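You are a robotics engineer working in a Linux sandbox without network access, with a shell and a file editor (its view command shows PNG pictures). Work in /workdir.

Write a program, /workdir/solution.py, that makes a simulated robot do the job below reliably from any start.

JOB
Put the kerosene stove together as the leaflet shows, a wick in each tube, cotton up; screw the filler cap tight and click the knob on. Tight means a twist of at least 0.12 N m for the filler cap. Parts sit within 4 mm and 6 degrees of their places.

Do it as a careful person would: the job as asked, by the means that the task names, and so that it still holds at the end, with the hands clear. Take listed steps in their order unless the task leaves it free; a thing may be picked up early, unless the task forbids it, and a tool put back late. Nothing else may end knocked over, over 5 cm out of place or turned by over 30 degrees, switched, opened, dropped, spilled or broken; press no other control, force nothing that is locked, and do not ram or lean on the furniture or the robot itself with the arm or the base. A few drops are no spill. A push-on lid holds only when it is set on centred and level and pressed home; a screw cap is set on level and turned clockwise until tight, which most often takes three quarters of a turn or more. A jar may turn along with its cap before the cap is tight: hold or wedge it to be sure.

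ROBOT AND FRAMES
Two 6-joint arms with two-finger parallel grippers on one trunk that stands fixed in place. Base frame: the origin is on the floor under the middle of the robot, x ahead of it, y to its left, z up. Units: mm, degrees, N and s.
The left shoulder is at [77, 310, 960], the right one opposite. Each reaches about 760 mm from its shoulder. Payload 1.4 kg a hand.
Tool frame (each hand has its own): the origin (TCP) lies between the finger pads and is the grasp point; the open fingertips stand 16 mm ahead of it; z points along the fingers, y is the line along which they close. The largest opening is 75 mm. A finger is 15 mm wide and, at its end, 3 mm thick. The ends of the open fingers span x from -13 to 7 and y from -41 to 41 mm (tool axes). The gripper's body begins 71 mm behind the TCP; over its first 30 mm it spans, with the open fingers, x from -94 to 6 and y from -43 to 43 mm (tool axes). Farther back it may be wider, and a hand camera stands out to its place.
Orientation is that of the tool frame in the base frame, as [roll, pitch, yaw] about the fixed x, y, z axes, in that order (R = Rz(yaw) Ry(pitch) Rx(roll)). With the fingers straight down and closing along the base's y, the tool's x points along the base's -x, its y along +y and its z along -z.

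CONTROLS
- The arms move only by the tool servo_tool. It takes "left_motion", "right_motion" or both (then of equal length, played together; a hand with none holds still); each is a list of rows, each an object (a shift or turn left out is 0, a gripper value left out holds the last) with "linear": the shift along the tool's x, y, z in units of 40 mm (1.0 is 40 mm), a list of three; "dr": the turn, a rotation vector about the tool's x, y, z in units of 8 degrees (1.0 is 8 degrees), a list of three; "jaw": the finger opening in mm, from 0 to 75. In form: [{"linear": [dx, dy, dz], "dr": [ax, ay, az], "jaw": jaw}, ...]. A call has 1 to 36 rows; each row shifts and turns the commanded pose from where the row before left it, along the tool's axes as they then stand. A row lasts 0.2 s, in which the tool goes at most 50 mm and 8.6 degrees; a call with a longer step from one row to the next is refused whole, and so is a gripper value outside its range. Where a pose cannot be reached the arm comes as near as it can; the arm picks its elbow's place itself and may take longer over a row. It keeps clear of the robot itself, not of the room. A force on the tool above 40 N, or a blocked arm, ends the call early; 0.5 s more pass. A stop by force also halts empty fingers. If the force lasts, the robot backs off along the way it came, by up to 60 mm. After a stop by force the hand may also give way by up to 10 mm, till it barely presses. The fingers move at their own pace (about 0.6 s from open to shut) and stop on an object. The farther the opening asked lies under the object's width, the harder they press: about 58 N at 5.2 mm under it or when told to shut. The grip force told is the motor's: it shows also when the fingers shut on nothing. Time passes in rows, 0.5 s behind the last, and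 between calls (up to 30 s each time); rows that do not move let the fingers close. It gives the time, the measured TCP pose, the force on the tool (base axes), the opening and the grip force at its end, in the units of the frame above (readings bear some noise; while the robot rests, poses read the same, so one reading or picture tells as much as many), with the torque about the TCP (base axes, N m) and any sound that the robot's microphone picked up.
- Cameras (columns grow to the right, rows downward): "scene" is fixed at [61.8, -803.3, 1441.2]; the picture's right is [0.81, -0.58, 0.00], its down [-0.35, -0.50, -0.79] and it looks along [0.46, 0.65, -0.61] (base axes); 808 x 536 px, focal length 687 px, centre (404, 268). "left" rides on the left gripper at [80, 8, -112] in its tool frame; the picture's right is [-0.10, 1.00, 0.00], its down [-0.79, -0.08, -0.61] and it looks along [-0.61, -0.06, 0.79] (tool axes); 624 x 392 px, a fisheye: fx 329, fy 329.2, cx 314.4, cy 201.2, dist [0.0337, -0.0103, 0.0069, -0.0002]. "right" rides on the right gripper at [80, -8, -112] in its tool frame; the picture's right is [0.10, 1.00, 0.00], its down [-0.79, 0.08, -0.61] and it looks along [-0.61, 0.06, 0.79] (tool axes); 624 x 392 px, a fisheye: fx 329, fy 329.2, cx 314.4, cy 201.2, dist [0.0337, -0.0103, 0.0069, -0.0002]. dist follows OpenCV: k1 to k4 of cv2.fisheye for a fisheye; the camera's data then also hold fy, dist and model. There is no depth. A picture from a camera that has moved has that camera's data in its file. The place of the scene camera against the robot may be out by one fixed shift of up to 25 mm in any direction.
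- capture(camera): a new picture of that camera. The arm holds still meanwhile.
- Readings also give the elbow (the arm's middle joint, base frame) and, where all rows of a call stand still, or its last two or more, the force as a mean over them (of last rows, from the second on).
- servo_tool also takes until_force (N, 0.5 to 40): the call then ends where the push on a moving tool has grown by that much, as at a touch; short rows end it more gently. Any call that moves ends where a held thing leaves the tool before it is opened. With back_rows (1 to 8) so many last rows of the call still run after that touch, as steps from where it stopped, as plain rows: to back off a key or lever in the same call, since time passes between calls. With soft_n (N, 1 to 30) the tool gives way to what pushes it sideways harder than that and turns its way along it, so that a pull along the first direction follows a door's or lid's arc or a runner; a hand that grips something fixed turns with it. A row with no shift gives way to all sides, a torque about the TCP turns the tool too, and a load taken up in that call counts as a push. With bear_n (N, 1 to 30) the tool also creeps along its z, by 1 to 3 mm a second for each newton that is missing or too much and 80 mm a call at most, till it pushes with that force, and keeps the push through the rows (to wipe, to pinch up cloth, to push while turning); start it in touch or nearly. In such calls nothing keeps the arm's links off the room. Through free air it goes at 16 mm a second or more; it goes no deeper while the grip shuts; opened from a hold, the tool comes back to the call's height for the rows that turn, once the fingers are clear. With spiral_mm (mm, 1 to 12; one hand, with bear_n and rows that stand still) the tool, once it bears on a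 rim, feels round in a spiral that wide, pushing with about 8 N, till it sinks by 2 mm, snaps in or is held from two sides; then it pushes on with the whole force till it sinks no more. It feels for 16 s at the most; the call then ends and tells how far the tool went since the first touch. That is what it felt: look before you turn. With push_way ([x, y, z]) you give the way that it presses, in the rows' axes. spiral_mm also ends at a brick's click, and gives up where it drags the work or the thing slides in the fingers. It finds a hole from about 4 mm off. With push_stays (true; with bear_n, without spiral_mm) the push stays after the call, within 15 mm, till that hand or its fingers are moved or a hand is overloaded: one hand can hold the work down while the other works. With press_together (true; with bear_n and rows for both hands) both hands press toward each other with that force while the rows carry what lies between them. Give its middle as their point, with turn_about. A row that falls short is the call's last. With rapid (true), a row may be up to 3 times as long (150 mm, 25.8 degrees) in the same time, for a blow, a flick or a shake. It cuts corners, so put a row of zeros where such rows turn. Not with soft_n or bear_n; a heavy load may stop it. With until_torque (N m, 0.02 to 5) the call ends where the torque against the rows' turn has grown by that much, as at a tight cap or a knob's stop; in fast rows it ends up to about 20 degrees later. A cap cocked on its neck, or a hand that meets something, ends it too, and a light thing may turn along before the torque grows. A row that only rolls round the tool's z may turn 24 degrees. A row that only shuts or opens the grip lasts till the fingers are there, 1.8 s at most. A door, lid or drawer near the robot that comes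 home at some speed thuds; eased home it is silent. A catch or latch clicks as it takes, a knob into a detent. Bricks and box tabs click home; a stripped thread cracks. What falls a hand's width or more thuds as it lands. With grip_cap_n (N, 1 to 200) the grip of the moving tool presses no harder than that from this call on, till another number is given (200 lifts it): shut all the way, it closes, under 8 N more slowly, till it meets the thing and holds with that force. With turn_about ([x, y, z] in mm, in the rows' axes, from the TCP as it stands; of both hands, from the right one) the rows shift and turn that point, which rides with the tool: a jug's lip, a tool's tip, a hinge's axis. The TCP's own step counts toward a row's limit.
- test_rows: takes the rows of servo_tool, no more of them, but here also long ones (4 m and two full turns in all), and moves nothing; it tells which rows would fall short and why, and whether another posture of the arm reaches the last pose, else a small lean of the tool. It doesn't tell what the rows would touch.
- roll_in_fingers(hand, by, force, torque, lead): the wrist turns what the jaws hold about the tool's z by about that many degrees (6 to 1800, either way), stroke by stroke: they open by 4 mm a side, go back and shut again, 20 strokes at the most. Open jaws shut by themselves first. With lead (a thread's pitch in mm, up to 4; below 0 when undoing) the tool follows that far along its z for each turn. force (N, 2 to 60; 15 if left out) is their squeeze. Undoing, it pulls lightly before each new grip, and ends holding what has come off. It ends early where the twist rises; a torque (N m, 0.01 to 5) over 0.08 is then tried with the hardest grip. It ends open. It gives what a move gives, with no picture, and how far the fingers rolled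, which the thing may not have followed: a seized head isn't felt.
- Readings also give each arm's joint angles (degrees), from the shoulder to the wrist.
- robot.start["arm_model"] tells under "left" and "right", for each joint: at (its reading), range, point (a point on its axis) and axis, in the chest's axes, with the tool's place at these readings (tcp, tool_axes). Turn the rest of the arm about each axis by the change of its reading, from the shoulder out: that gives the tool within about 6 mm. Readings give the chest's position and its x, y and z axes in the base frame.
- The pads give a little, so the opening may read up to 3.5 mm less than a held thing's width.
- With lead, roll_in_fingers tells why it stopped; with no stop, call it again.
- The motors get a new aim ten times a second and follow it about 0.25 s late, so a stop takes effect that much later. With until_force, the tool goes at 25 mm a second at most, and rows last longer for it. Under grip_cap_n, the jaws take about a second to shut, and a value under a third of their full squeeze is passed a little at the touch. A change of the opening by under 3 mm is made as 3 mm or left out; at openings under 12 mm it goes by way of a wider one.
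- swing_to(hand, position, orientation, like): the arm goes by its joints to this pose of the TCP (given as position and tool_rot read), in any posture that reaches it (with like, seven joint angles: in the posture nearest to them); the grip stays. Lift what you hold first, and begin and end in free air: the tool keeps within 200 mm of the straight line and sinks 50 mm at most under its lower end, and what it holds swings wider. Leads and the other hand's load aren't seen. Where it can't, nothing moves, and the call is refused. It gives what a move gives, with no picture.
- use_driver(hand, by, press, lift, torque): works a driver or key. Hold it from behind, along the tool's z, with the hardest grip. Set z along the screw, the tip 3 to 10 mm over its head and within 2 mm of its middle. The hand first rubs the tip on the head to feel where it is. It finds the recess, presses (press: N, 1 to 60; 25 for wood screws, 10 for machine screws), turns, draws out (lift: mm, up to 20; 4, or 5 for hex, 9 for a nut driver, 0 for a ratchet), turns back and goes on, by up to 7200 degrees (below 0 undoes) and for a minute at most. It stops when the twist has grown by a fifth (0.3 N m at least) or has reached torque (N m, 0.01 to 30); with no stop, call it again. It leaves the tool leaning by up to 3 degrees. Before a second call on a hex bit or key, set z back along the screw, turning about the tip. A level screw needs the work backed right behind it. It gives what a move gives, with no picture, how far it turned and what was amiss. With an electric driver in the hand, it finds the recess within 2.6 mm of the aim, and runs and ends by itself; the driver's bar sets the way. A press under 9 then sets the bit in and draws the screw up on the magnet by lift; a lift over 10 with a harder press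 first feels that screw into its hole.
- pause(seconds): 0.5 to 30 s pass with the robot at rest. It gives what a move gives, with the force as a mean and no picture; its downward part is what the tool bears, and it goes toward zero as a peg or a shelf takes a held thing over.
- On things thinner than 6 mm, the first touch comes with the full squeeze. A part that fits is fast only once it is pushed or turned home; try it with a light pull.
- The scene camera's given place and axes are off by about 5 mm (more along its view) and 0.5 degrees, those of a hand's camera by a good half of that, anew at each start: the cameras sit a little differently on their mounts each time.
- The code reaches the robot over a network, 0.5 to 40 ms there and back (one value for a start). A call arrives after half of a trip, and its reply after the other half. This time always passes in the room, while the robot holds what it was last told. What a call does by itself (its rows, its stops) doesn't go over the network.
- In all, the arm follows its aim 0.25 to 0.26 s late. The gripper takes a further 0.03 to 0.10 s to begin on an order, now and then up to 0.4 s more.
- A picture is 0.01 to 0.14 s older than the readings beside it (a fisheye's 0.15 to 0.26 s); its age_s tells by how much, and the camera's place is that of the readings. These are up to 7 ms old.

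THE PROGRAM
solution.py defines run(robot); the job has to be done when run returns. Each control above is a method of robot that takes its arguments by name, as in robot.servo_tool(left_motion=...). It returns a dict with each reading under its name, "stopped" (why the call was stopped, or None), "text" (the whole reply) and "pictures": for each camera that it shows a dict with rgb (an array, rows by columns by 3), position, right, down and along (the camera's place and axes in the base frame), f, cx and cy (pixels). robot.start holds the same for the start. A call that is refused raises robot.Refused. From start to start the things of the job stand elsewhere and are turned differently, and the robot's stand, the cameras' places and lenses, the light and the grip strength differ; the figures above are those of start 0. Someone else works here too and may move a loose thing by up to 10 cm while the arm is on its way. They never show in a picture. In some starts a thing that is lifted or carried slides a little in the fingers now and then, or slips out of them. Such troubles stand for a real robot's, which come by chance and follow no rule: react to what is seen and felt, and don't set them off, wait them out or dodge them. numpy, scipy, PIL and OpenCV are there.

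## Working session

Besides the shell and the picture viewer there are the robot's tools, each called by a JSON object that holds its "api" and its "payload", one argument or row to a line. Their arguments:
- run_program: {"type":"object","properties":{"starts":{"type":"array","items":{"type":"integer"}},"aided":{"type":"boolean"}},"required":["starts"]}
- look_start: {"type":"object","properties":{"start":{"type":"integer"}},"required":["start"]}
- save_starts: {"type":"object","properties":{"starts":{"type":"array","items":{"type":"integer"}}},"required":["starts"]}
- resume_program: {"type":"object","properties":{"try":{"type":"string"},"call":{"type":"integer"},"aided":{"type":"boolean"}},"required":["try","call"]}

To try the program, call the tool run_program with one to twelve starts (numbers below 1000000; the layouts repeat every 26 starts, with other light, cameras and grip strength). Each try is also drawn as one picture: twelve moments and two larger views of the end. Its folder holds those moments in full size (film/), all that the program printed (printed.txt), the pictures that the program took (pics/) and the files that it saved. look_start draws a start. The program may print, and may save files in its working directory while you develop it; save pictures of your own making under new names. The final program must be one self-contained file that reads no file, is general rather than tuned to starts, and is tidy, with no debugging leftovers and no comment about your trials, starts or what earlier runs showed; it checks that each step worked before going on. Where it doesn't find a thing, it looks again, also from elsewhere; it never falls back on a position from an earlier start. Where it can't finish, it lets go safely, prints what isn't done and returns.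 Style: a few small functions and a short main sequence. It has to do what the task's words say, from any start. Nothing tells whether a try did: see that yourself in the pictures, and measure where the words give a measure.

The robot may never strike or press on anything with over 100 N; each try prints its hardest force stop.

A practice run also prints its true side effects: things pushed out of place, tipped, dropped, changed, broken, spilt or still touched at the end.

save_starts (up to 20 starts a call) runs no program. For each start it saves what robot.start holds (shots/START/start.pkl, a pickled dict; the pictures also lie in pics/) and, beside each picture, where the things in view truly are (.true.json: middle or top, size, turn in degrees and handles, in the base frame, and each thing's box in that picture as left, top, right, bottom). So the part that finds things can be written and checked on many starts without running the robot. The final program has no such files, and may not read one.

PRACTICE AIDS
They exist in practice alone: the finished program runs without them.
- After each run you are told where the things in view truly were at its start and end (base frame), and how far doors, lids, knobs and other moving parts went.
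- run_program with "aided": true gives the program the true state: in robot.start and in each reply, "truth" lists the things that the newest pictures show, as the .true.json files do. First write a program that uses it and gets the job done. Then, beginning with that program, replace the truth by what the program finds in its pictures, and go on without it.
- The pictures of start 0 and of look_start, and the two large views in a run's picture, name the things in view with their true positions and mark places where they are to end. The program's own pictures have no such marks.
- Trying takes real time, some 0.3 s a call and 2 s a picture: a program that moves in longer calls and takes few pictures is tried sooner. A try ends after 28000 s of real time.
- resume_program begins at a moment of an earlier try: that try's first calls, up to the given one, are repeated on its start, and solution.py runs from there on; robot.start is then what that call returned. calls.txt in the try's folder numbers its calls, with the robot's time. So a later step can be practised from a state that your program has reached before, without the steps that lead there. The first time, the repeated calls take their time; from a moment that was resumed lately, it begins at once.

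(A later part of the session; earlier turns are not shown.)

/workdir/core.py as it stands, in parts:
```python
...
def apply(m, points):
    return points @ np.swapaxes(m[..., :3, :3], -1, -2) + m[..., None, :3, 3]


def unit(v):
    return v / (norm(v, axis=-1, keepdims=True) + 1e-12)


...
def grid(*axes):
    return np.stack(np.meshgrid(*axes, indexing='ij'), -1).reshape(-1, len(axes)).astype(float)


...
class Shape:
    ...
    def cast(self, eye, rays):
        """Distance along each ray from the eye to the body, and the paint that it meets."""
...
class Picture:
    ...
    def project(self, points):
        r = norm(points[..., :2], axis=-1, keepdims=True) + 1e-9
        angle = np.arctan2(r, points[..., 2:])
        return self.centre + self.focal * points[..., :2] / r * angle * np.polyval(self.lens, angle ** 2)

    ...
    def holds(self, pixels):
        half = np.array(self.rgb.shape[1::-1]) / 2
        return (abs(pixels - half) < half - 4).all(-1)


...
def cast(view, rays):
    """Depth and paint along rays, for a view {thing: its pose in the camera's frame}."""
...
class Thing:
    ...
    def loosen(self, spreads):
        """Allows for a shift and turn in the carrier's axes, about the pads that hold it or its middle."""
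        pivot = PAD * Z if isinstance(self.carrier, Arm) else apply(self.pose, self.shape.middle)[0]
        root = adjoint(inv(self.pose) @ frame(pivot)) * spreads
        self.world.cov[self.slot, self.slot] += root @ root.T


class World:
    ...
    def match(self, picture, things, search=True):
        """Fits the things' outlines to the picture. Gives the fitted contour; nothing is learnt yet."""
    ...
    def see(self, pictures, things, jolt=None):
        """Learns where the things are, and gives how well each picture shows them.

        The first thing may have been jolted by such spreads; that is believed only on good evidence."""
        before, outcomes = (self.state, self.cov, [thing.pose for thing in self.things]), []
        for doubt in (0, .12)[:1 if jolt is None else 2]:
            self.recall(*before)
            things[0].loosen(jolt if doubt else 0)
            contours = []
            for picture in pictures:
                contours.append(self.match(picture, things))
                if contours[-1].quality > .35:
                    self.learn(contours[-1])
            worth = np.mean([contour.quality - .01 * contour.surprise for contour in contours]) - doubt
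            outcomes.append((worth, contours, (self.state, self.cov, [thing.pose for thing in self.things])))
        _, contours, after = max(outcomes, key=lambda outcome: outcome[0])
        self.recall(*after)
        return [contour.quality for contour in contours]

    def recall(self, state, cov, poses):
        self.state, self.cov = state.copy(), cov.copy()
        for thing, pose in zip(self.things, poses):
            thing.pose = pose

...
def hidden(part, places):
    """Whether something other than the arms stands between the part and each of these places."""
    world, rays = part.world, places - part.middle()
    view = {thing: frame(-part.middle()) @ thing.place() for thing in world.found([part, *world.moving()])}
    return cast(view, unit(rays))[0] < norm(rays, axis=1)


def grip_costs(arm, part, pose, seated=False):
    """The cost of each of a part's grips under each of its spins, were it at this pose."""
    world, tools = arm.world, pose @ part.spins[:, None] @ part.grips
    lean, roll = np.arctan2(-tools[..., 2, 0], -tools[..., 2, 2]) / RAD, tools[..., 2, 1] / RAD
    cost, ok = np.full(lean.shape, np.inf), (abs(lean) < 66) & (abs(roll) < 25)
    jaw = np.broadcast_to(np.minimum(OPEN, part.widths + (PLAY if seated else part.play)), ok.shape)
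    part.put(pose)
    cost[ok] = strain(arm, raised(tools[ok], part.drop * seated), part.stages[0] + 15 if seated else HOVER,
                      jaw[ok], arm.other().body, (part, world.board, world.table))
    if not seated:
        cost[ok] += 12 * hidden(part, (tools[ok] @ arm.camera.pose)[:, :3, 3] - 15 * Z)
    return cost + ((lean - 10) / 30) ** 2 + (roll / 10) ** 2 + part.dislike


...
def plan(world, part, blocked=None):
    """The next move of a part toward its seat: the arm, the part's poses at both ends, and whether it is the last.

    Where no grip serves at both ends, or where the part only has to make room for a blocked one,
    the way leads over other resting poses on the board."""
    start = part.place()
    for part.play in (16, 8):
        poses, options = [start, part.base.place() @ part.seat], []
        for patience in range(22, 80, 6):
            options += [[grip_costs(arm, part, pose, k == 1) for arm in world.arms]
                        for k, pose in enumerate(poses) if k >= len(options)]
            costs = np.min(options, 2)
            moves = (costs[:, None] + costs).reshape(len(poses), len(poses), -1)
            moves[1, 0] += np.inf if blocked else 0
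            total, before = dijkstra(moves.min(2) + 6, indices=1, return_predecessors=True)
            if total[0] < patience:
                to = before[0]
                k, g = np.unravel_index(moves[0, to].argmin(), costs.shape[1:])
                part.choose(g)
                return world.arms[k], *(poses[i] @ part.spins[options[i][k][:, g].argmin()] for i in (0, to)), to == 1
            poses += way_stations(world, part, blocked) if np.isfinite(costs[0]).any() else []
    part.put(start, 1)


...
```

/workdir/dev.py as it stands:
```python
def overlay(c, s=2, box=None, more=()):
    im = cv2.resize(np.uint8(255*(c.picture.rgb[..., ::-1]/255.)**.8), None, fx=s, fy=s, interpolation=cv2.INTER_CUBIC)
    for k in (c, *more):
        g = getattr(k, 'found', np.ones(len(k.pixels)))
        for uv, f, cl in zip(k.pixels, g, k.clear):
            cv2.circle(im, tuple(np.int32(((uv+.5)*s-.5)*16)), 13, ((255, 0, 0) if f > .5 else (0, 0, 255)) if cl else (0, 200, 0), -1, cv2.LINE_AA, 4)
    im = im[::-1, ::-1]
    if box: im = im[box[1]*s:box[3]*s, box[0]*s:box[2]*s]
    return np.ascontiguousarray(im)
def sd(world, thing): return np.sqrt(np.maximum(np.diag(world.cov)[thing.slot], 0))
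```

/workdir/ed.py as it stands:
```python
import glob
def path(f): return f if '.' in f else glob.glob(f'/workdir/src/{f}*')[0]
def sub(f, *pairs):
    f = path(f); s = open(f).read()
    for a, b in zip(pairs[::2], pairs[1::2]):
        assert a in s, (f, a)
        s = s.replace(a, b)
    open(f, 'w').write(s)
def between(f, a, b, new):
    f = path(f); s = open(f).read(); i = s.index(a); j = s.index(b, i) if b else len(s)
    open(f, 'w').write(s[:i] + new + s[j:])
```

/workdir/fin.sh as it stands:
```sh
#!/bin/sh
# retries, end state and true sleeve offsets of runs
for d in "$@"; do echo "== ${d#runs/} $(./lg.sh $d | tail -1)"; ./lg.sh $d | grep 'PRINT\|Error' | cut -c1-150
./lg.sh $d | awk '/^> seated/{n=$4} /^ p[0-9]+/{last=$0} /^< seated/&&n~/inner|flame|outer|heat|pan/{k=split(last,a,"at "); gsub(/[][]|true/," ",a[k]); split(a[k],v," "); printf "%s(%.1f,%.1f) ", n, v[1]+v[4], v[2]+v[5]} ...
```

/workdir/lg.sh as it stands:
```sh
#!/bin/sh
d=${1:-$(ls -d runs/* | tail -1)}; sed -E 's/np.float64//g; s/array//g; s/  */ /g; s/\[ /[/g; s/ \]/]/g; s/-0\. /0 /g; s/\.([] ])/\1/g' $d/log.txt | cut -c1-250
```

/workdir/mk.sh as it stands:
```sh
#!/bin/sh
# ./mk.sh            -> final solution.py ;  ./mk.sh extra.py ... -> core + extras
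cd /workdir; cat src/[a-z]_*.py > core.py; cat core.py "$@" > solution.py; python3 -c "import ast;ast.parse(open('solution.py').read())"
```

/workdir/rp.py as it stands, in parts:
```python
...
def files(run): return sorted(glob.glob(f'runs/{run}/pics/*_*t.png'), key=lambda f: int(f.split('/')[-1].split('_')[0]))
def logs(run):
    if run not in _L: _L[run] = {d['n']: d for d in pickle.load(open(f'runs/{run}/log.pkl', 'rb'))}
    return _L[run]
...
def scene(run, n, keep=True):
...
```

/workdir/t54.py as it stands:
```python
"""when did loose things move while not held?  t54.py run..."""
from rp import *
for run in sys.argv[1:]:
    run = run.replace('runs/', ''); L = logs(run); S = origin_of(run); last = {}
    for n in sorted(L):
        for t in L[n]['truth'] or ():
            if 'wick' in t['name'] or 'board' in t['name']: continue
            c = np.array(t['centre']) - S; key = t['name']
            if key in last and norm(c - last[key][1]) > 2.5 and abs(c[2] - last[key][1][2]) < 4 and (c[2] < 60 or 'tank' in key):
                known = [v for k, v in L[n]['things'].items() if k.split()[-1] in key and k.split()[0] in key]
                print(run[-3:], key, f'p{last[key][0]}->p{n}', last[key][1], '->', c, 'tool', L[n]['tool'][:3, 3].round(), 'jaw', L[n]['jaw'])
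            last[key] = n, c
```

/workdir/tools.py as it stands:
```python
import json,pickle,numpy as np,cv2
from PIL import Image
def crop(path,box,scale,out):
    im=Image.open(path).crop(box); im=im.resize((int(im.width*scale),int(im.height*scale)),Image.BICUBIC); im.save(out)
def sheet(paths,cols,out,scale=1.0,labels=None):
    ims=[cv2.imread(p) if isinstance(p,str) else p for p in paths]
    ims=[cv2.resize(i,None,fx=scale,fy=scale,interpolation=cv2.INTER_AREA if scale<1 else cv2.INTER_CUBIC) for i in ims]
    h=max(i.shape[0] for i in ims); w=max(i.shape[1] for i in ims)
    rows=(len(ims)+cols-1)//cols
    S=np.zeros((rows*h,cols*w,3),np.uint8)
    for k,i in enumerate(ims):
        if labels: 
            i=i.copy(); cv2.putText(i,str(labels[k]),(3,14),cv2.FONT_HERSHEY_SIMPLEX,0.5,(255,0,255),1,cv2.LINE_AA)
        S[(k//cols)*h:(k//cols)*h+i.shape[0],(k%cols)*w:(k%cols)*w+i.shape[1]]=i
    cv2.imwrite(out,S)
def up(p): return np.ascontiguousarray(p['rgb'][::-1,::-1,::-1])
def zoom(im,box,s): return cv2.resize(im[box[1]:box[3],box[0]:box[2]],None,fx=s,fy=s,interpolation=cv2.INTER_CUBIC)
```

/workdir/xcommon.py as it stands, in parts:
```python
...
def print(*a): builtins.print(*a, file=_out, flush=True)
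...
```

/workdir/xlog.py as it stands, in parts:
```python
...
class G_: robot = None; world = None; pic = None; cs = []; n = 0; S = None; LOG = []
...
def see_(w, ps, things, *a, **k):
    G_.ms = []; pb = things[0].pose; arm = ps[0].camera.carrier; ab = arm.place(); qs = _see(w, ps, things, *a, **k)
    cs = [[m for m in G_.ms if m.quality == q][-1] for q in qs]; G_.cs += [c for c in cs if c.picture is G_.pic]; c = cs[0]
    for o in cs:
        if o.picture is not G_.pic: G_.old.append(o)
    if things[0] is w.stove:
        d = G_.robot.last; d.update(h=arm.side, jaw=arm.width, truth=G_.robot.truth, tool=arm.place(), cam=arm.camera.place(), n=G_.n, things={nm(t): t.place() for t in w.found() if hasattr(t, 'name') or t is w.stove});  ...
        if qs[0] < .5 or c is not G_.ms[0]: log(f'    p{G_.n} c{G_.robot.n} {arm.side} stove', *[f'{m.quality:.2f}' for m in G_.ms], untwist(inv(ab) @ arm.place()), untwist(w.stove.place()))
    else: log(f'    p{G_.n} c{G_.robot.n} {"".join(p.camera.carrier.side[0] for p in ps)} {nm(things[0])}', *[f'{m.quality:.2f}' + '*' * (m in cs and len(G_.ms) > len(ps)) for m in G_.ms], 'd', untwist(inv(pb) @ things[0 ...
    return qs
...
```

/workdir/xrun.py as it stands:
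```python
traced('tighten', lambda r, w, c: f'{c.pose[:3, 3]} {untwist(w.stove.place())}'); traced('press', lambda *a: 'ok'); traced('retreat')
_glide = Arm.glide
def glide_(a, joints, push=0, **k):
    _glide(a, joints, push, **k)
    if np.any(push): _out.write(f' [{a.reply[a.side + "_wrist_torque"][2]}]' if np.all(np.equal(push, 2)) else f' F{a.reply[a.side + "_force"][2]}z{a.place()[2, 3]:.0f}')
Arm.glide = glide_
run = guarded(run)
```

```bash
cd /workdir && python3 - <<'E'
from ed import *
sub('d_world','''        The first thing may have been jolted by such spreads; that is believed only on good evidence."""''',
'''        Three guesses compete: the things are just where they were thought to be, or near there, or the first
        has been jolted by such spreads. The last is believed only on good evidence."""''',
'''        for doubt in (0, .12)[:1 if jolt is None else 2]:
            self.recall(*before)
            things[0].loosen(jolt if doubt else 0)
''','''        for doubt, search, spreads in ((.02, False, 0), (0, True, 0), (.12, True, jolt))[:2 + (jolt is not None)]:
            self.recall(*before)
            things[0].loosen(spreads)
''','contours.append(self.match(picture, things))','contours.append(self.match(picture, things, search))')
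sub('g_plan','cost[ok] += 12 * hidden(','cost[ok] += 30 * hidden(')
sub('xlog.py',"if qs[0] < .5 or c is not G_.ms[0]:","if qs[0] < .5 or c is not G_.ms[1]:")
E
./mk.sh; awk 'length>120{print FILENAME": "FNR": "length}' src/*.py; (P=filler,knob,inner,outer OMP_NUM_THREADS=1 timeout 570 python3 fake.py 25 12 13 14 > f1.txt 2>&1 & P=filler,knob,inner,outer OMP_NUM_THREADS=1 timeout 570 python3 fake.py 24 22 16 7 > f2.txt 2>&1; wait); cat f1.txt f2.txt | cut -c1-400
```

```text
25: filler:r(89,15)(-20,15)[5s] turn:r(90,40)120z12 knob:r(86,6)(-62,5)*[-191.  -58.][22s] knob:r(-62,-25)(80,65)[3s] inner:r(1,10)(89,10)*[ -73. -305.][42s] inner:r(89,-25)(-78,65)*[-137. -252.][20s] inner:r(-78,15)(20,15) outer:r(-67,25)(40,25) | 108s 117 calls
12: filler:l(-28,-18)(-140,-40)[23s] turn:l(-20,5)100z12 knob:r(22,-0)(-8,-0)*[ -19. -383.]E[23s] knob:r(-98,-35)(90,55)[4s] inner:r(-13,20)(40,20)[3s] outer:l(-50,30)(-30,30) | 64s 94 calls
13: filler:l(-9,-6)(-150,-35)[5s] turn:r(90,40)120z12 knob:r(-117,30)(140,-60)[4s] inner:r(-18,25)(30,25) outer:r(-30,30)(50,30) | 22s 81 calls
14: none outer:r(-15,15)(13,15)*[  22. -194.] filler:r(3,-15)(-30,-15)[4s] turn:r(90,40)120z12 knob:r(107,20)(-12,0)*[-133. -292.]E[18s] knob:r(78,-25)(90,65)[4s] inner:r(-33,20)(30,20)[4s] outer:r(-17,30)(40,30) | 51s 105 calls
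24: filler:r(18,-3)(140,-30)[4s] turn:r(90,40)120z12 knob:r(106,50)(29,-40)*[-134. -228.][37s] knob:r(29,30)(-90,-60)[3s] inner:r(6,20)(85,20)*[-149. -266.][28s] inner:r(85,-25)(-0,65)[12s] outer:r(-42,30)(40,30) | 96s 104 calls
22: filler:r(11,20)(-20,20)[5s] turn:r(90,40)120z12 knob:r(33,36)(-30,35)*[-204.  -90.][27s] knob:r(-30,-25)(60,65) inner:r(7,55)(-85,-35)*[-153.  -93.][8s] inner:r(35,35)(20,35) outer:r(-40,40)(50,40) | 53s 101 calls
16: filler:r(171,18)(70,45)[5s] turn:r(90,40)120z12 knob:l(44,26)(-54,25)*[-199.  -40.][29s] knob:r(-54,-30)(80,60)[4s] inner:r(-25,25)(30,25) outer:r(-38,30)(50,30) | 53s 93 calls
7: filler:l(-2,5)(-130,5)[4s] turn:r(90,40)120z12 knob:r(-23,6)(-71,5)*[-196. -270.][15s] knob:r(-71,-35)(80,55)[4s] inner:r(68,35)(30,35)[3s] outer:r(-14,40)(50,40) | 36s 93 calls
```

```bash
cd /workdir && python3 - <<'E'
from ed import *
sub('g_plan','range(22, 80, 6)','range(22, 100, 7)')
E
./mk.sh; cat > t56.py <<'E'
from rp import *
best = []
pts = grid([230], np.linspace(-40, 460, 8), np.linspace(10, 240, 5))
for run in ('038_start210', '038_start219', '038_start208', '038_start228'):
    L = logs(run)
    for n in sorted(L):
        cam = L[n]['cam']; p = apply(inv(cam), pts)
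        if (p[:, 2] > 0).mean() < .9 or L[n]['jaw'] < 70: continue
        pic, w, P = scene(run, n) if (abs(p[:, :2] / p[:, 2:]) < (1.2, .65)).all(1).mean() > .6 else (None,) * 3
        if pic:
            view = {t: m for t, m in w.view(pic.camera).items() if t is not w.leaflet}
            best.append(((pic.holds(pic.project(p)) & (cast(view, unit(p))[0] > norm(p, axis=1))).mean() / norm(p, axis=1).mean() * 500, run, n))
best.sort(reverse=True); print(best[:4])
if best: sheet([cv2.resize(cv2.imread(files(r)[n + 1])[::-1, ::-1].copy(), None, fx=1.3, fy=1.3) for _, r, n in best[:2]], 2, 'v/a.png', 1)
E
python3 t56.py; ls v | head -40 | tr '\n' ' '
```

```text
[(np.float64(0.7089966493431376), '038_start219', 117), (np.float64(0.7089033407806615), '038_start219', 115), (np.float64(0.7076219361536845), '038_start210', 157), (np.float64(0.707255904083731), '038_start219', 187)]
a.jpg a.png b.png c.png d.png f0.txt f1.txt 
```

View /workdir/v/a.png

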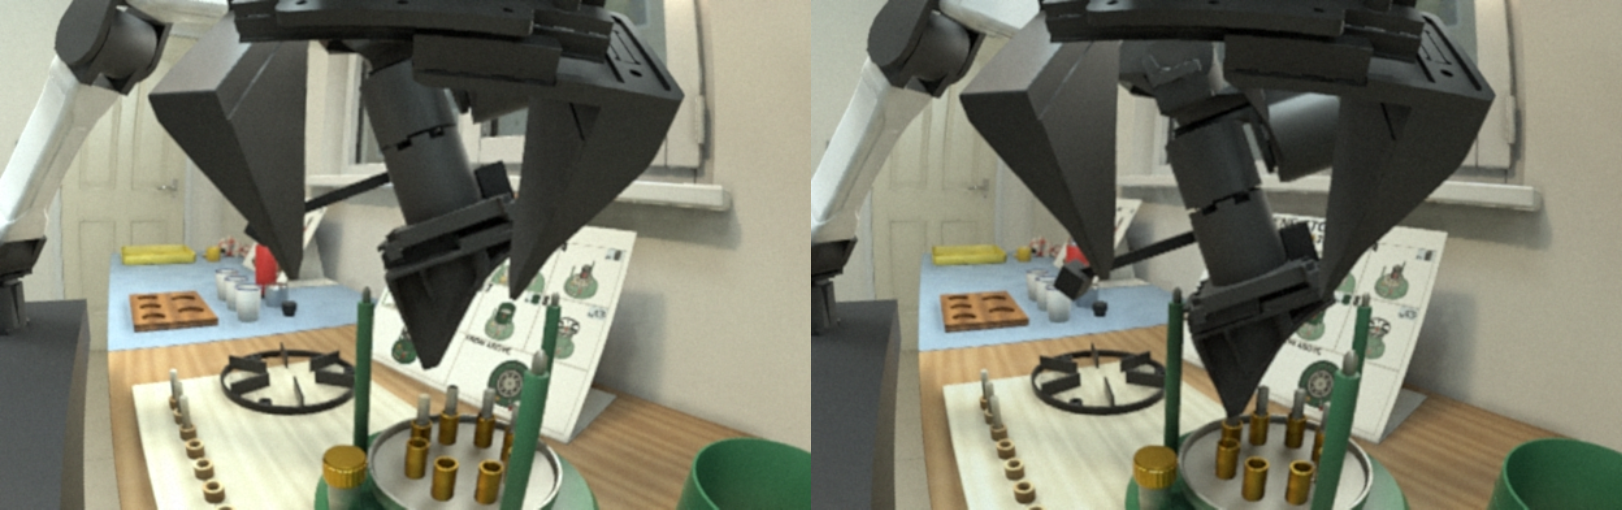

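```bash
cd /workdir && cat > t57.py <<'E'
from rp import *
# rectify the leaflet from the clearest picture without a second arm in front
import glob
ims = []
for n in (1, 11, 19, 4):
    for c in ('left',):
        im = cv2.imread(f'shots/{n}/pics/000_{c}.png'); ims.append(im[::-1, ::-1].copy())
sc = cv2.imread('shots/6/pics/000_scene.png')
p = cv2.imread(files('036_start139')[13])[::-1, ::-1]
a = cv2.resize(sc[60:260, 330:600], None, fx=3, fy=3, interpolation=cv2.INTER_CUBIC); b = cv2.resize(p[0:200, 430:624], None, fx=3, fy=3, interpolation=cv2.INTER_CUBIC)
cv2.imwrite('v/a.png', np.hstack([a, b]))
E
python3 t57.py
```

```text
(no output)
```

View /workdir/v/a.png

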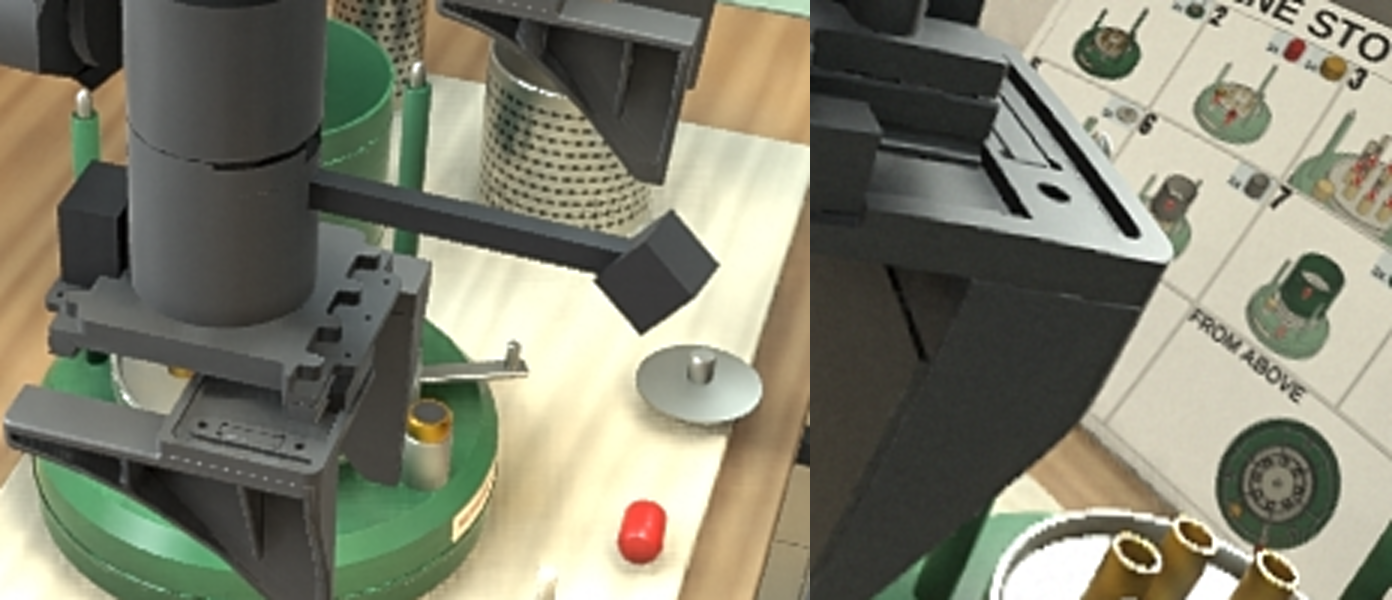

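```bash
cd /workdir && ./mk.sh dev.py xlog.py xrun.py
```

```text
(no output)
```

{"api": "run_program", "payload": {
  "starts": [230,233,243,250,246,248,242,257],
  "aided": true
}}

```text
start 230: the program ran to its end; ended at 2220 s after 895 calls; force stops 0; side effects: none; picture: runs/039_start230/film.png
truly, at the start (base frame, mm): stove wick middle [425.0, 255.0, 778.0], turned -90.0 degrees; stove wick middle [425.0, 217.0, 778.0], turned -90.0 degrees; stove wick middle [425.0, 179.0, 778.0], turned -90.0 degrees; stove wick middle [425.0, 141.0, 778.0], turned -90.0 degrees; stove wick middle [425.0, 103.0, 778.0], turned -90.0 degrees; stove wick middle [425.0, 65.0, 778.0], turned -90.0 degrees; stove wick middle [425.0, 27.0, 778.0], turned -90.0 degrees; stove wick middle [425.0, -11.0, 778.0], turned -90.0 degrees; inner burner sleeve middle [593.0, -573.0, 769.0], turned -173.0 degrees; outer burner sleeve middle [455.0, -365.0, 800.0], turned -90.0 degrees; heat shield middle [665.0, -315.0, 808.0], turned 139.0 degrees; flame spreader middle [470.0, -245.0, 766.0], turned -90.0 degrees; pan support middle [552.0, 250.0, 765.0], turned -178.0 degrees; filler cap middle [414.0, -135.0, 761.0], turned -179.0 degrees; lever knob middle [351.0, -347.0, 751.0], turned 33.0 degrees; cream work board middle [540.0, -80.0, 753.0], turned -90.0 degrees
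truly, at the end (base frame, mm): inner burner sleeve middle [585.0, -80.0, 871.0], turned -144.0 degrees; outer burner sleeve middle [583.0, -80.0, 875.0], turned -15.0 degrees; heat shield middle [585.0, -80.0, 883.0], turned 170.0 degrees; flame spreader middle [585.0, -81.0, 921.0], turned -51.0 degrees; pan support middle [584.0, -80.0, 960.0], turned 150.0 degrees; filler cap middle [495.0, -51.0, 845.0], turned 149.0 degrees; lever knob middle [476.0, -136.0, 832.0], turned 131.0 degrees
the right arm was stopped: out of reach; trying again

start 233: the program ran to its end; ended at 1656 s after 670 calls; force stops 0; side effects: none; picture: runs/039_start233/film.png
truly, at the start (base frame, mm): stove wick middle [275.0, 205.0, 778.0], turned -90.0 degrees; stove wick middle [275.0, 167.0, 778.0], turned -90.0 degrees; stove wick middle [275.0, 129.0, 778.0], turned -90.0 degrees; stove wick middle [275.0, 91.0, 778.0], turned -90.0 degrees; stove wick middle [275.0, 53.0, 778.0], turned -90.0 degrees; stove wick middle [275.0, 15.0, 778.0], turned -90.0 degrees; stove wick middle [275.0, -23.0, 778.0], turned -90.0 degrees; stove wick middle [275.0, -61.0, 778.0], turned -90.0 degrees; inner burner sleeve middle [434.0, -611.0, 769.0], turned 1.0 degrees; outer burner sleeve middle [282.0, -483.0, 800.0], turned -27.0 degrees; heat shield middle [484.0, -402.0, 808.0], turned 15.0 degrees; flame spreader middle [320.0, -295.0, 766.0], turned -90.0 degrees; pan support middle [424.0, 107.0, 765.0], turned 1.0 degrees; filler cap middle [233.0, 48.0, 761.0], turned 169.0 degrees; lever knob middle [245.0, -103.0, 763.0], turned 86.0 degrees; stove tank middle [433.0, -130.0, 855.0], turned -90.0 degrees
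truly, at the end (base frame, mm): inner burner sleeve middle [436.0, -130.0, 871.0], turned 115.0 degrees; outer burner sleeve middle [436.0, -129.0, 875.0], turned 75.0 degrees; heat shield middle [436.0, -129.0, 883.0], turned 77.0 degrees; flame spreader middle [437.0, -130.0, 921.0], turned -80.0 degrees; pan support middle [436.0, -130.0, 960.0], turned 30.0 degrees; filler cap middle [346.0, -100.0, 845.0], turned 58.0 degrees; lever knob middle [326.0, -185.0, 832.0], turned -113.0 degrees; enamel tumbler middle [495.0, 585.0, 778.0], turned -90.0 degrees

start 243: the program ran to its end; ended at 2342 s after 874 calls; force stops 0; side effects: none; picture: runs/039_start243/film.png
truly, at the start (base frame, mm): stove wick middle [375.0, 205.0, 778.0], turned -90.0 degrees; stove wick middle [375.0, 167.0, 778.0], turned -90.0 degrees; stove wick middle [375.0, 129.0, 778.0], turned -90.0 degrees; stove wick middle [375.0, 91.0, 778.0], turned -90.0 degrees; stove wick middle [375.0, 53.0, 778.0], turned -90.0 degrees; stove wick middle [375.0, 15.0, 778.0], turned -90.0 degrees; stove wick middle [375.0, -23.0, 778.0], turned -90.0 degrees; stove wick middle [375.0, -61.0, 778.0], turned -90.0 degrees; inner burner sleeve middle [557.0, -616.0, 770.0], turned -175.0 degrees; outer burner sleeve middle [397.0, -483.0, 800.0], turned 162.0 degrees; heat shield middle [573.0, -367.0, 808.0], turned 25.0 degrees; flame spreader middle [420.0, -295.0, 766.0], turned -90.0 degrees; pan support middle [553.0, 164.0, 765.0], turned -117.0 degrees; filler cap middle [325.0, -105.0, 761.0], turned 123.0 degrees; lever knob middle [302.0, 64.0, 751.0], turned -175.0 degrees; chai holder middle [430.0, 690.0, 749.0], turned -90.0 degrees
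truly, at the end (base frame, mm): stove wick middle [550.0, -93.0, 853.0], turned -120.0 degrees; inner burner sleeve middle [535.0, -128.0, 871.0], turned 143.0 degrees; outer burner sleeve middle [534.0, -130.0, 875.0], turned -116.0 degrees; heat shield middle [535.0, -129.0, 883.0], turned 75.0 degrees; flame spreader middle [534.0, -128.0, 921.0], turned -70.0 degrees; pan support middle [535.0, -129.0, 960.0], turned -90.0 degrees; filler cap middle [445.0, -101.0, 845.0], turned 53.0 degrees; lever knob middle [426.0, -186.0, 832.0], turned 169.0 degrees
no grip for the inner sleeve; trying again
no grip for the inner sleeve; trying again
the inner sleeve is not where it was; trying again

start 250: the program ran to its end; ended at 1667 s after 687 calls; force stops 0; side effects: none; picture: runs/039_start250/film.png
truly, at the start (base frame, mm): stove wick middle [325.0, 305.0, 778.0], turned -90.0 degrees; stove wick middle [325.0, 267.0, 778.0], turned -90.0 degrees; stove wick middle [325.0, 229.0, 778.0], turned -90.0 degrees; stove wick middle [325.0, 191.0, 778.0], turned -90.0 degrees; stove wick middle [325.0, 153.0, 778.0], turned -90.0 degrees; stove wick middle [325.0, 115.0, 778.0], turned -90.0 degrees; stove wick middle [325.0, 77.0, 778.0], turned -90.0 degrees; stove wick middle [325.0, 39.0, 778.0], turned -90.0 degrees; inner burner sleeve middle [485.0, -446.0, 796.0], turned -155.0 degrees; outer burner sleeve middle [323.0, -320.0, 800.0], turned 72.0 degrees; heat shield middle [621.0, -280.0, 807.0], turned -143.0 degrees; flame spreader middle [370.0, -195.0, 766.0], turned -90.0 degrees; pan support middle [492.0, 250.0, 765.0], turned -93.0 degrees; filler cap middle [257.0, 118.0, 755.0], turned -155.0 degrees; lever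 knob middle [320.0, -16.0, 763.0], turned 44.0 degrees; stove tank middle [483.0, -30.0, 855.0], turned -90.0 degrees
truly, at the end (base frame, mm): stove wick middle [469.0, -67.0, 853.0], turned 170.0 degrees; stove wick middle [522.0, -14.0, 853.0], turned -40.0 degrees; inner burner sleeve middle [486.0, -30.0, 871.0], turned -95.0 degrees; outer burner sleeve middle [486.0, -29.0, 875.0], turned 161.0 degrees; heat shield middle [486.0, -29.0, 883.0], turned -123.0 degrees; flame spreader middle [485.0, -31.0, 921.0], turned -80.0 degrees; pan support middle [485.0, -30.0, 960.0], turned -90.0 degrees; filler cap middle [396.0, -1.0, 845.0], turned 71.0 degrees; lever knob middle [376.0, -85.0, 832.0], turned 141.0 degrees
the right arm was stopped: stopped in row 5 (right hand): the held thing left the tool; the commanded pose is now the measured one; trying again

start 246: the program ran to its end; ended at 2660 s after 1035 calls; force stops 0; side effects: none; picture: runs/039_start246/film.png
truly, at the start (base frame, mm): stove wick middle [275.0, 355.0, 778.0], turned -90.0 degrees; stove wick middle [275.0, 317.0, 778.0], turned -90.0 degrees; stove wick middle [275.0, 279.0, 778.0], turned -90.0 degrees; stove wick middle [275.0, 241.0, 778.0], turned -90.0 degrees; stove wick middle [275.0, 203.0, 778.0], turned -90.0 degrees; stove wick middle [275.0, 165.0, 778.0], turned -90.0 degrees; stove wick middle [275.0, 127.0, 778.0], turned -90.0 degrees; stove wick middle [275.0, 89.0, 778.0], turned -90.0 degrees; inner burner sleeve middle [322.0, -363.0, 796.0], turned -33.0 degrees; outer burner sleeve middle [250.0, -223.0, 800.0], turned -30.0 degrees; heat shield middle [435.0, -203.0, 808.0], turned 93.0 degrees; flame spreader middle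 [224.0, 32.0, 766.0], turned -88.0 degrees; pan support middle [422.0, 369.0, 765.0], turned -168.0 degrees; filler cap middle [205.0, 114.0, 755.0], turned 96.0 degrees; lever knob middle [237.0, -102.0, 763.0], turned -68.0 degrees; stove tank middle [433.0, 20.0, 855.0], turned -90.0 degrees
truly, at the end (base frame, mm): stove wick middle [418.0, -19.0, 853.0], turned -16.0 degrees; stove wick middle [416.0, 54.0, 853.0], turned -58.0 degrees; stove wick middle [470.0, 4.0, 853.0], turned -147.0 degrees; inner burner sleeve middle [433.0, 18.0, 871.0], turned 29.0 degrees; outer burner sleeve middle [433.0, 18.0, 875.0], turned 2.0 degrees; heat shield middle [433.0, 19.0, 883.0], turned 142.0 degrees; flame spreader middle [433.0, 19.0, 921.0], turned 33.0 degrees; pan support middle [433.0, 18.0, 960.0], turned 151.0 degrees; filler cap middle [343.0, 45.0, 845.0], turned -37.0 degrees; lever knob middle [325.0, -40.0, 832.0], turned -55.0 degrees
the right arm was stopped: out of reach; trying again
the filler cap does not go in; trying again
the wick 2 does not go in; trying again
the left arm was stopped: stopped in row 7 (left hand): the held thing left the tool; the commanded pose is now the measured one; trying again
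the left arm was stopped: stopped in row 5 (left hand): the held thing left the tool; the commanded pose is now the measured one; trying again
the pan support is not where it was; trying again

start 248: the program ran to its end; ended at 1781 s after 732 calls; force stops 0; side effects: none; picture: runs/039_start248/film.png
truly, at the start (base frame, mm): stove wick middle [275.0, 255.0, 778.0], turned -90.0 degrees; stove wick middle [275.0, 217.0, 778.0], turned -90.0 degrees; stove wick middle [275.0, 179.0, 778.0], turned -90.0 degrees; stove wick middle [275.0, 141.0, 778.0], turned -90.0 degrees; stove wick middle [275.0, 103.0, 778.0], turned -90.0 degrees; stove wick middle [275.0, 65.0, 778.0], turned -90.0 degrees; stove wick middle [275.0, 27.0, 778.0], turned -90.0 degrees; stove wick middle [275.0, -11.0, 778.0], turned -90.0 degrees; inner burner sleeve middle [354.0, -477.0, 796.0], turned -163.0 degrees; outer burner sleeve middle [340.0, -358.0, 800.0], turned -175.0 degrees; heat shield middle [506.0, -406.0, 808.0], turned 123.0 degrees; flame spreader middle [320.0, -245.0, 766.0], turned -90.0 degrees; pan support middle [471.0, 163.0, 765.0], turned -177.0 degrees; filler cap middle [205.0, -349.0, 749.0], turned -37.0 degrees; lever knob middle [242.0, -204.0, 763.0], turned -163.0 degrees; stove tank middle [433.0, -80.0, 855.0], turned -90.0 degrees
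truly, at the end (base frame, mm): stove wick middle [419.0, -116.0, 853.0], turned -120.0 degrees; stove wick middle [420.0, -42.0, 853.0], turned -90.0 degrees; stove wick middle [472.0, -64.0, 853.0], turned -170.0 degrees; inner burner sleeve middle [435.0, -79.0, 871.0], turned -93.0 degrees; outer burner sleeve middle [436.0, -79.0, 875.0], turned -111.0 degrees; heat shield middle [435.0, -79.0, 883.0], turned -176.0 degrees; flame spreader middle [435.0, -78.0, 921.0], turned -112.0 degrees; pan support middle [434.0, -80.0, 960.0], turned 149.0 degrees; filler cap middle [346.0, -50.0, 845.0], turned -67.0 degrees; lever knob middle [326.0, -134.0, 832.0], turned -81.0 degrees; enamel tumbler middle [495.0, 635.0, 778.0], turned -90.0 degrees
the outer sleeve is not where it was; trying again

start 242: the program ran to its end; ended at 1870 s after 763 calls; force stops 0; side effects: none; picture: runs/039_start242/film.png
truly, at the start (base frame, mm): stove wick middle [325.0, 305.0, 778.0], turned -90.0 degrees; stove wick middle [325.0, 267.0, 778.0], turned -90.0 degrees; stove wick middle [325.0, 229.0, 778.0], turned -90.0 degrees; stove wick middle [325.0, 191.0, 778.0], turned -90.0 degrees; stove wick middle [325.0, 153.0, 778.0], turned -90.0 degrees; stove wick middle [325.0, 115.0, 778.0], turned -90.0 degrees; stove wick middle [325.0, 77.0, 778.0], turned -90.0 degrees; stove wick middle [325.0, 39.0, 778.0], turned -90.0 degrees; inner burner sleeve middle [385.0, -442.0, 796.0], turned 26.0 degrees; outer burner sleeve middle [335.0, -311.0, 800.0], turned 28.0 degrees; heat shield middle [593.0, -283.0, 808.0], turned -169.0 degrees; flame spreader middle [274.0, -177.0, 766.0], turned 61.0 degrees; pan support middle [507.0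, 285.0, 765.0], turned 155.0 degrees; filler cap middle [280.0, 113.0, 761.0], turned 163.0 degrees; lever knob middle [323.0, 2.0, 763.0], turned -49.0 degrees; stove tank middle [483.0, -30.0, 855.0], turned -90.0 degrees
truly, at the end (base frame, mm): stove wick middle [470.0, -67.0, 853.0], turned -71.0 degrees; stove wick middle [522.0, -14.0, 853.0], turned -150.0 degrees; inner burner sleeve middle [483.0, -31.0, 871.0], turned 96.0 degrees; outer burner sleeve middle [484.0, -30.0, 875.0], turned 108.0 degrees; heat shield middle [485.0, -29.0, 883.0], turned -131.0 degrees; flame spreader middle [484.0, -31.0, 921.0], turned 20.0 degrees; pan support middle [484.0, -29.0, 960.0], turned 150.0 degrees; filler cap middle [396.0, 0.0, 845.0], turned -166.0 degrees; lever knob middle [376.0, -85.0, 832.0], turned 162.0 degrees

start 257: the program ran to its end; ended at 1873 s after 751 calls; force stops 0; side effects: none; picture: runs/039_start257/film.png
truly, at the start (base frame, mm): stove wick middle [325.0, 155.0, 778.0], turned -90.0 degrees; stove wick middle [325.0, 117.0, 778.0], turned -90.0 degrees; stove wick middle [325.0, 79.0, 778.0], turned -90.0 degrees; stove wick middle [325.0, 41.0, 778.0], turned -90.0 degrees; stove wick middle [325.0, 3.0, 778.0], turned -90.0 degrees; stove wick middle [325.0, -35.0, 778.0], turned -90.0 degrees; stove wick middle [325.0, -73.0, 778.0], turned -90.0 degrees; stove wick middle [325.0, -111.0, 778.0], turned -90.0 degrees; inner burner sleeve middle [495.0, -569.0, 796.0], turned 162.0 degrees; outer burner sleeve middle [294.0, -475.0, 800.0], turned 19.0 degrees; heat shield middle [573.0, -406.0, 808.0], turned -120.0 degrees; flame spreader middle [409.0, -354.0, 766.0], turned 1.0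 degrees; pan support middle [490.0, 108.0, 765.0], turned 127.0 degrees; filler cap middle [281.0, -95.0, 761.0], turned -24.0 degrees; lever knob middle [327.0, -239.0, 763.0], turned 127.0 degrees; stove tank middle [483.0, -180.0, 855.0], turned -90.0 degrees
truly, at the end (base frame, mm): outer burner sleeve middle [486.0, -179.0, 875.0], turned 98.0 degrees; heat shield middle [486.0, -179.0, 883.0], turned -73.0 degrees; flame spreader middle [484.0, -179.0, 921.0], turned 31.0 degrees; pan support middle [485.0, -179.0, 960.0], turned 150.0 degrees; filler cap middle [396.0, -150.0, 845.0], turned -143.0 degrees; lever knob middle [377.0, -234.0, 832.0], turned -142.0 degrees; chai holder middle [380.0, 640.0, 749.0], turned -90.0 degrees; enamel tumbler middle [545.0, 535.0, 778.0], turned -90.0 degrees
```

```bash
cd /workdir && ls runs | tail -12 && ./fin.sh runs/039_* 2>&1 | head -120
```

```text
038_start215
038_start219
038_start228
038_start232
039_start230
039_start233
039_start242
039_start243
039_start246
039_start248
039_start250
039_start257
== 039_start230 END 4207s cpu 436s calls 895 pics 275
PRINT the right arm was stopped: out of reach; trying again
inner(0.8,0.2) flame(0.0,0.1) outer(-1.2,-1.1) heat(0.5,-0.1) pan(-0.2,-0.7) 
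== 039_start233 END 3215s cpu 405s calls 670 pics 240
inner(1.0,0.9) flame(3.0,-0.4) outer(2.5,0.3) heat(2.3,0.1) pan(2.0,0.1) 
== 039_start242 END 3734s cpu 468s calls 763 pics 263
inner(-1.1,-1.5) flame(-0.1,-1.2) outer(-0.3,-0.7) heat(0.9,0.3) pan(-0.4,-0.2) 
== 039_start243 END 4606s cpu 986s calls 874 pics 291
PRINT no grip for the inner sleeve; trying again
PRINT no grip for the inner sleeve; trying again
PRINT the inner sleeve is not where it was; trying again
inner(0.5,2.9) flame(-0.7,2.1) outer(-0.6,-0.5) heat(1.0,-0.2) pan(0.8,0.1) 
== 039_start246 END 5048s cpu 775s calls 1035 pics 351
PRINT the right arm was stopped: out of reach; trying again
PRINT the filler cap does not go in; trying again
PRINT the wick 2 does not go in; trying again
PRINT the left arm was stopped: stopped in row 7 (left hand): the held thing left the tool; the commanded pose is now the measured one; trying again
PRINT the left arm was stopped: stopped in row 5 (left hand): the held thing left the tool; the commanded pose is now the measured one; trying again
PRINT the pan support is not where it was; trying again
inner(-3.4,-4.3) flame(-3.6,-3.1) outer(-2.9,-4.8) heat(-3.5,-3.4) pan(-3.6,-5.2) 
== 039_start248 END 3560s cpu 433s calls 732 pics 252
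PRINT the outer sleeve is not where it was; trying again
inner(0.9,1.0) flame(0.8,2.0) outer(1.7,1.0) heat(0.7,0.5) pan(-0.2,-0.4) 
== 039_start250 END 3193s cpu 403s calls 687 pics 251
PRINT the right arm was stopped: stopped in row 5 (right hand): the held thing left the tool; the commanded pose is now the measured one; trying again
inner(1.4,-0.2) flame(0.6,-1.1) outer(1.1,0.7) heat(1.8,0.0) pan(0.5,-1.1) 
== 039_start257 END 3859s cpu 446s calls 751 pics 261
inner(1.1,1.2) flame(0.1,1.2) outer(2.4,1.2) heat(2.6,0.1) pan(1.2,0.9) 
```

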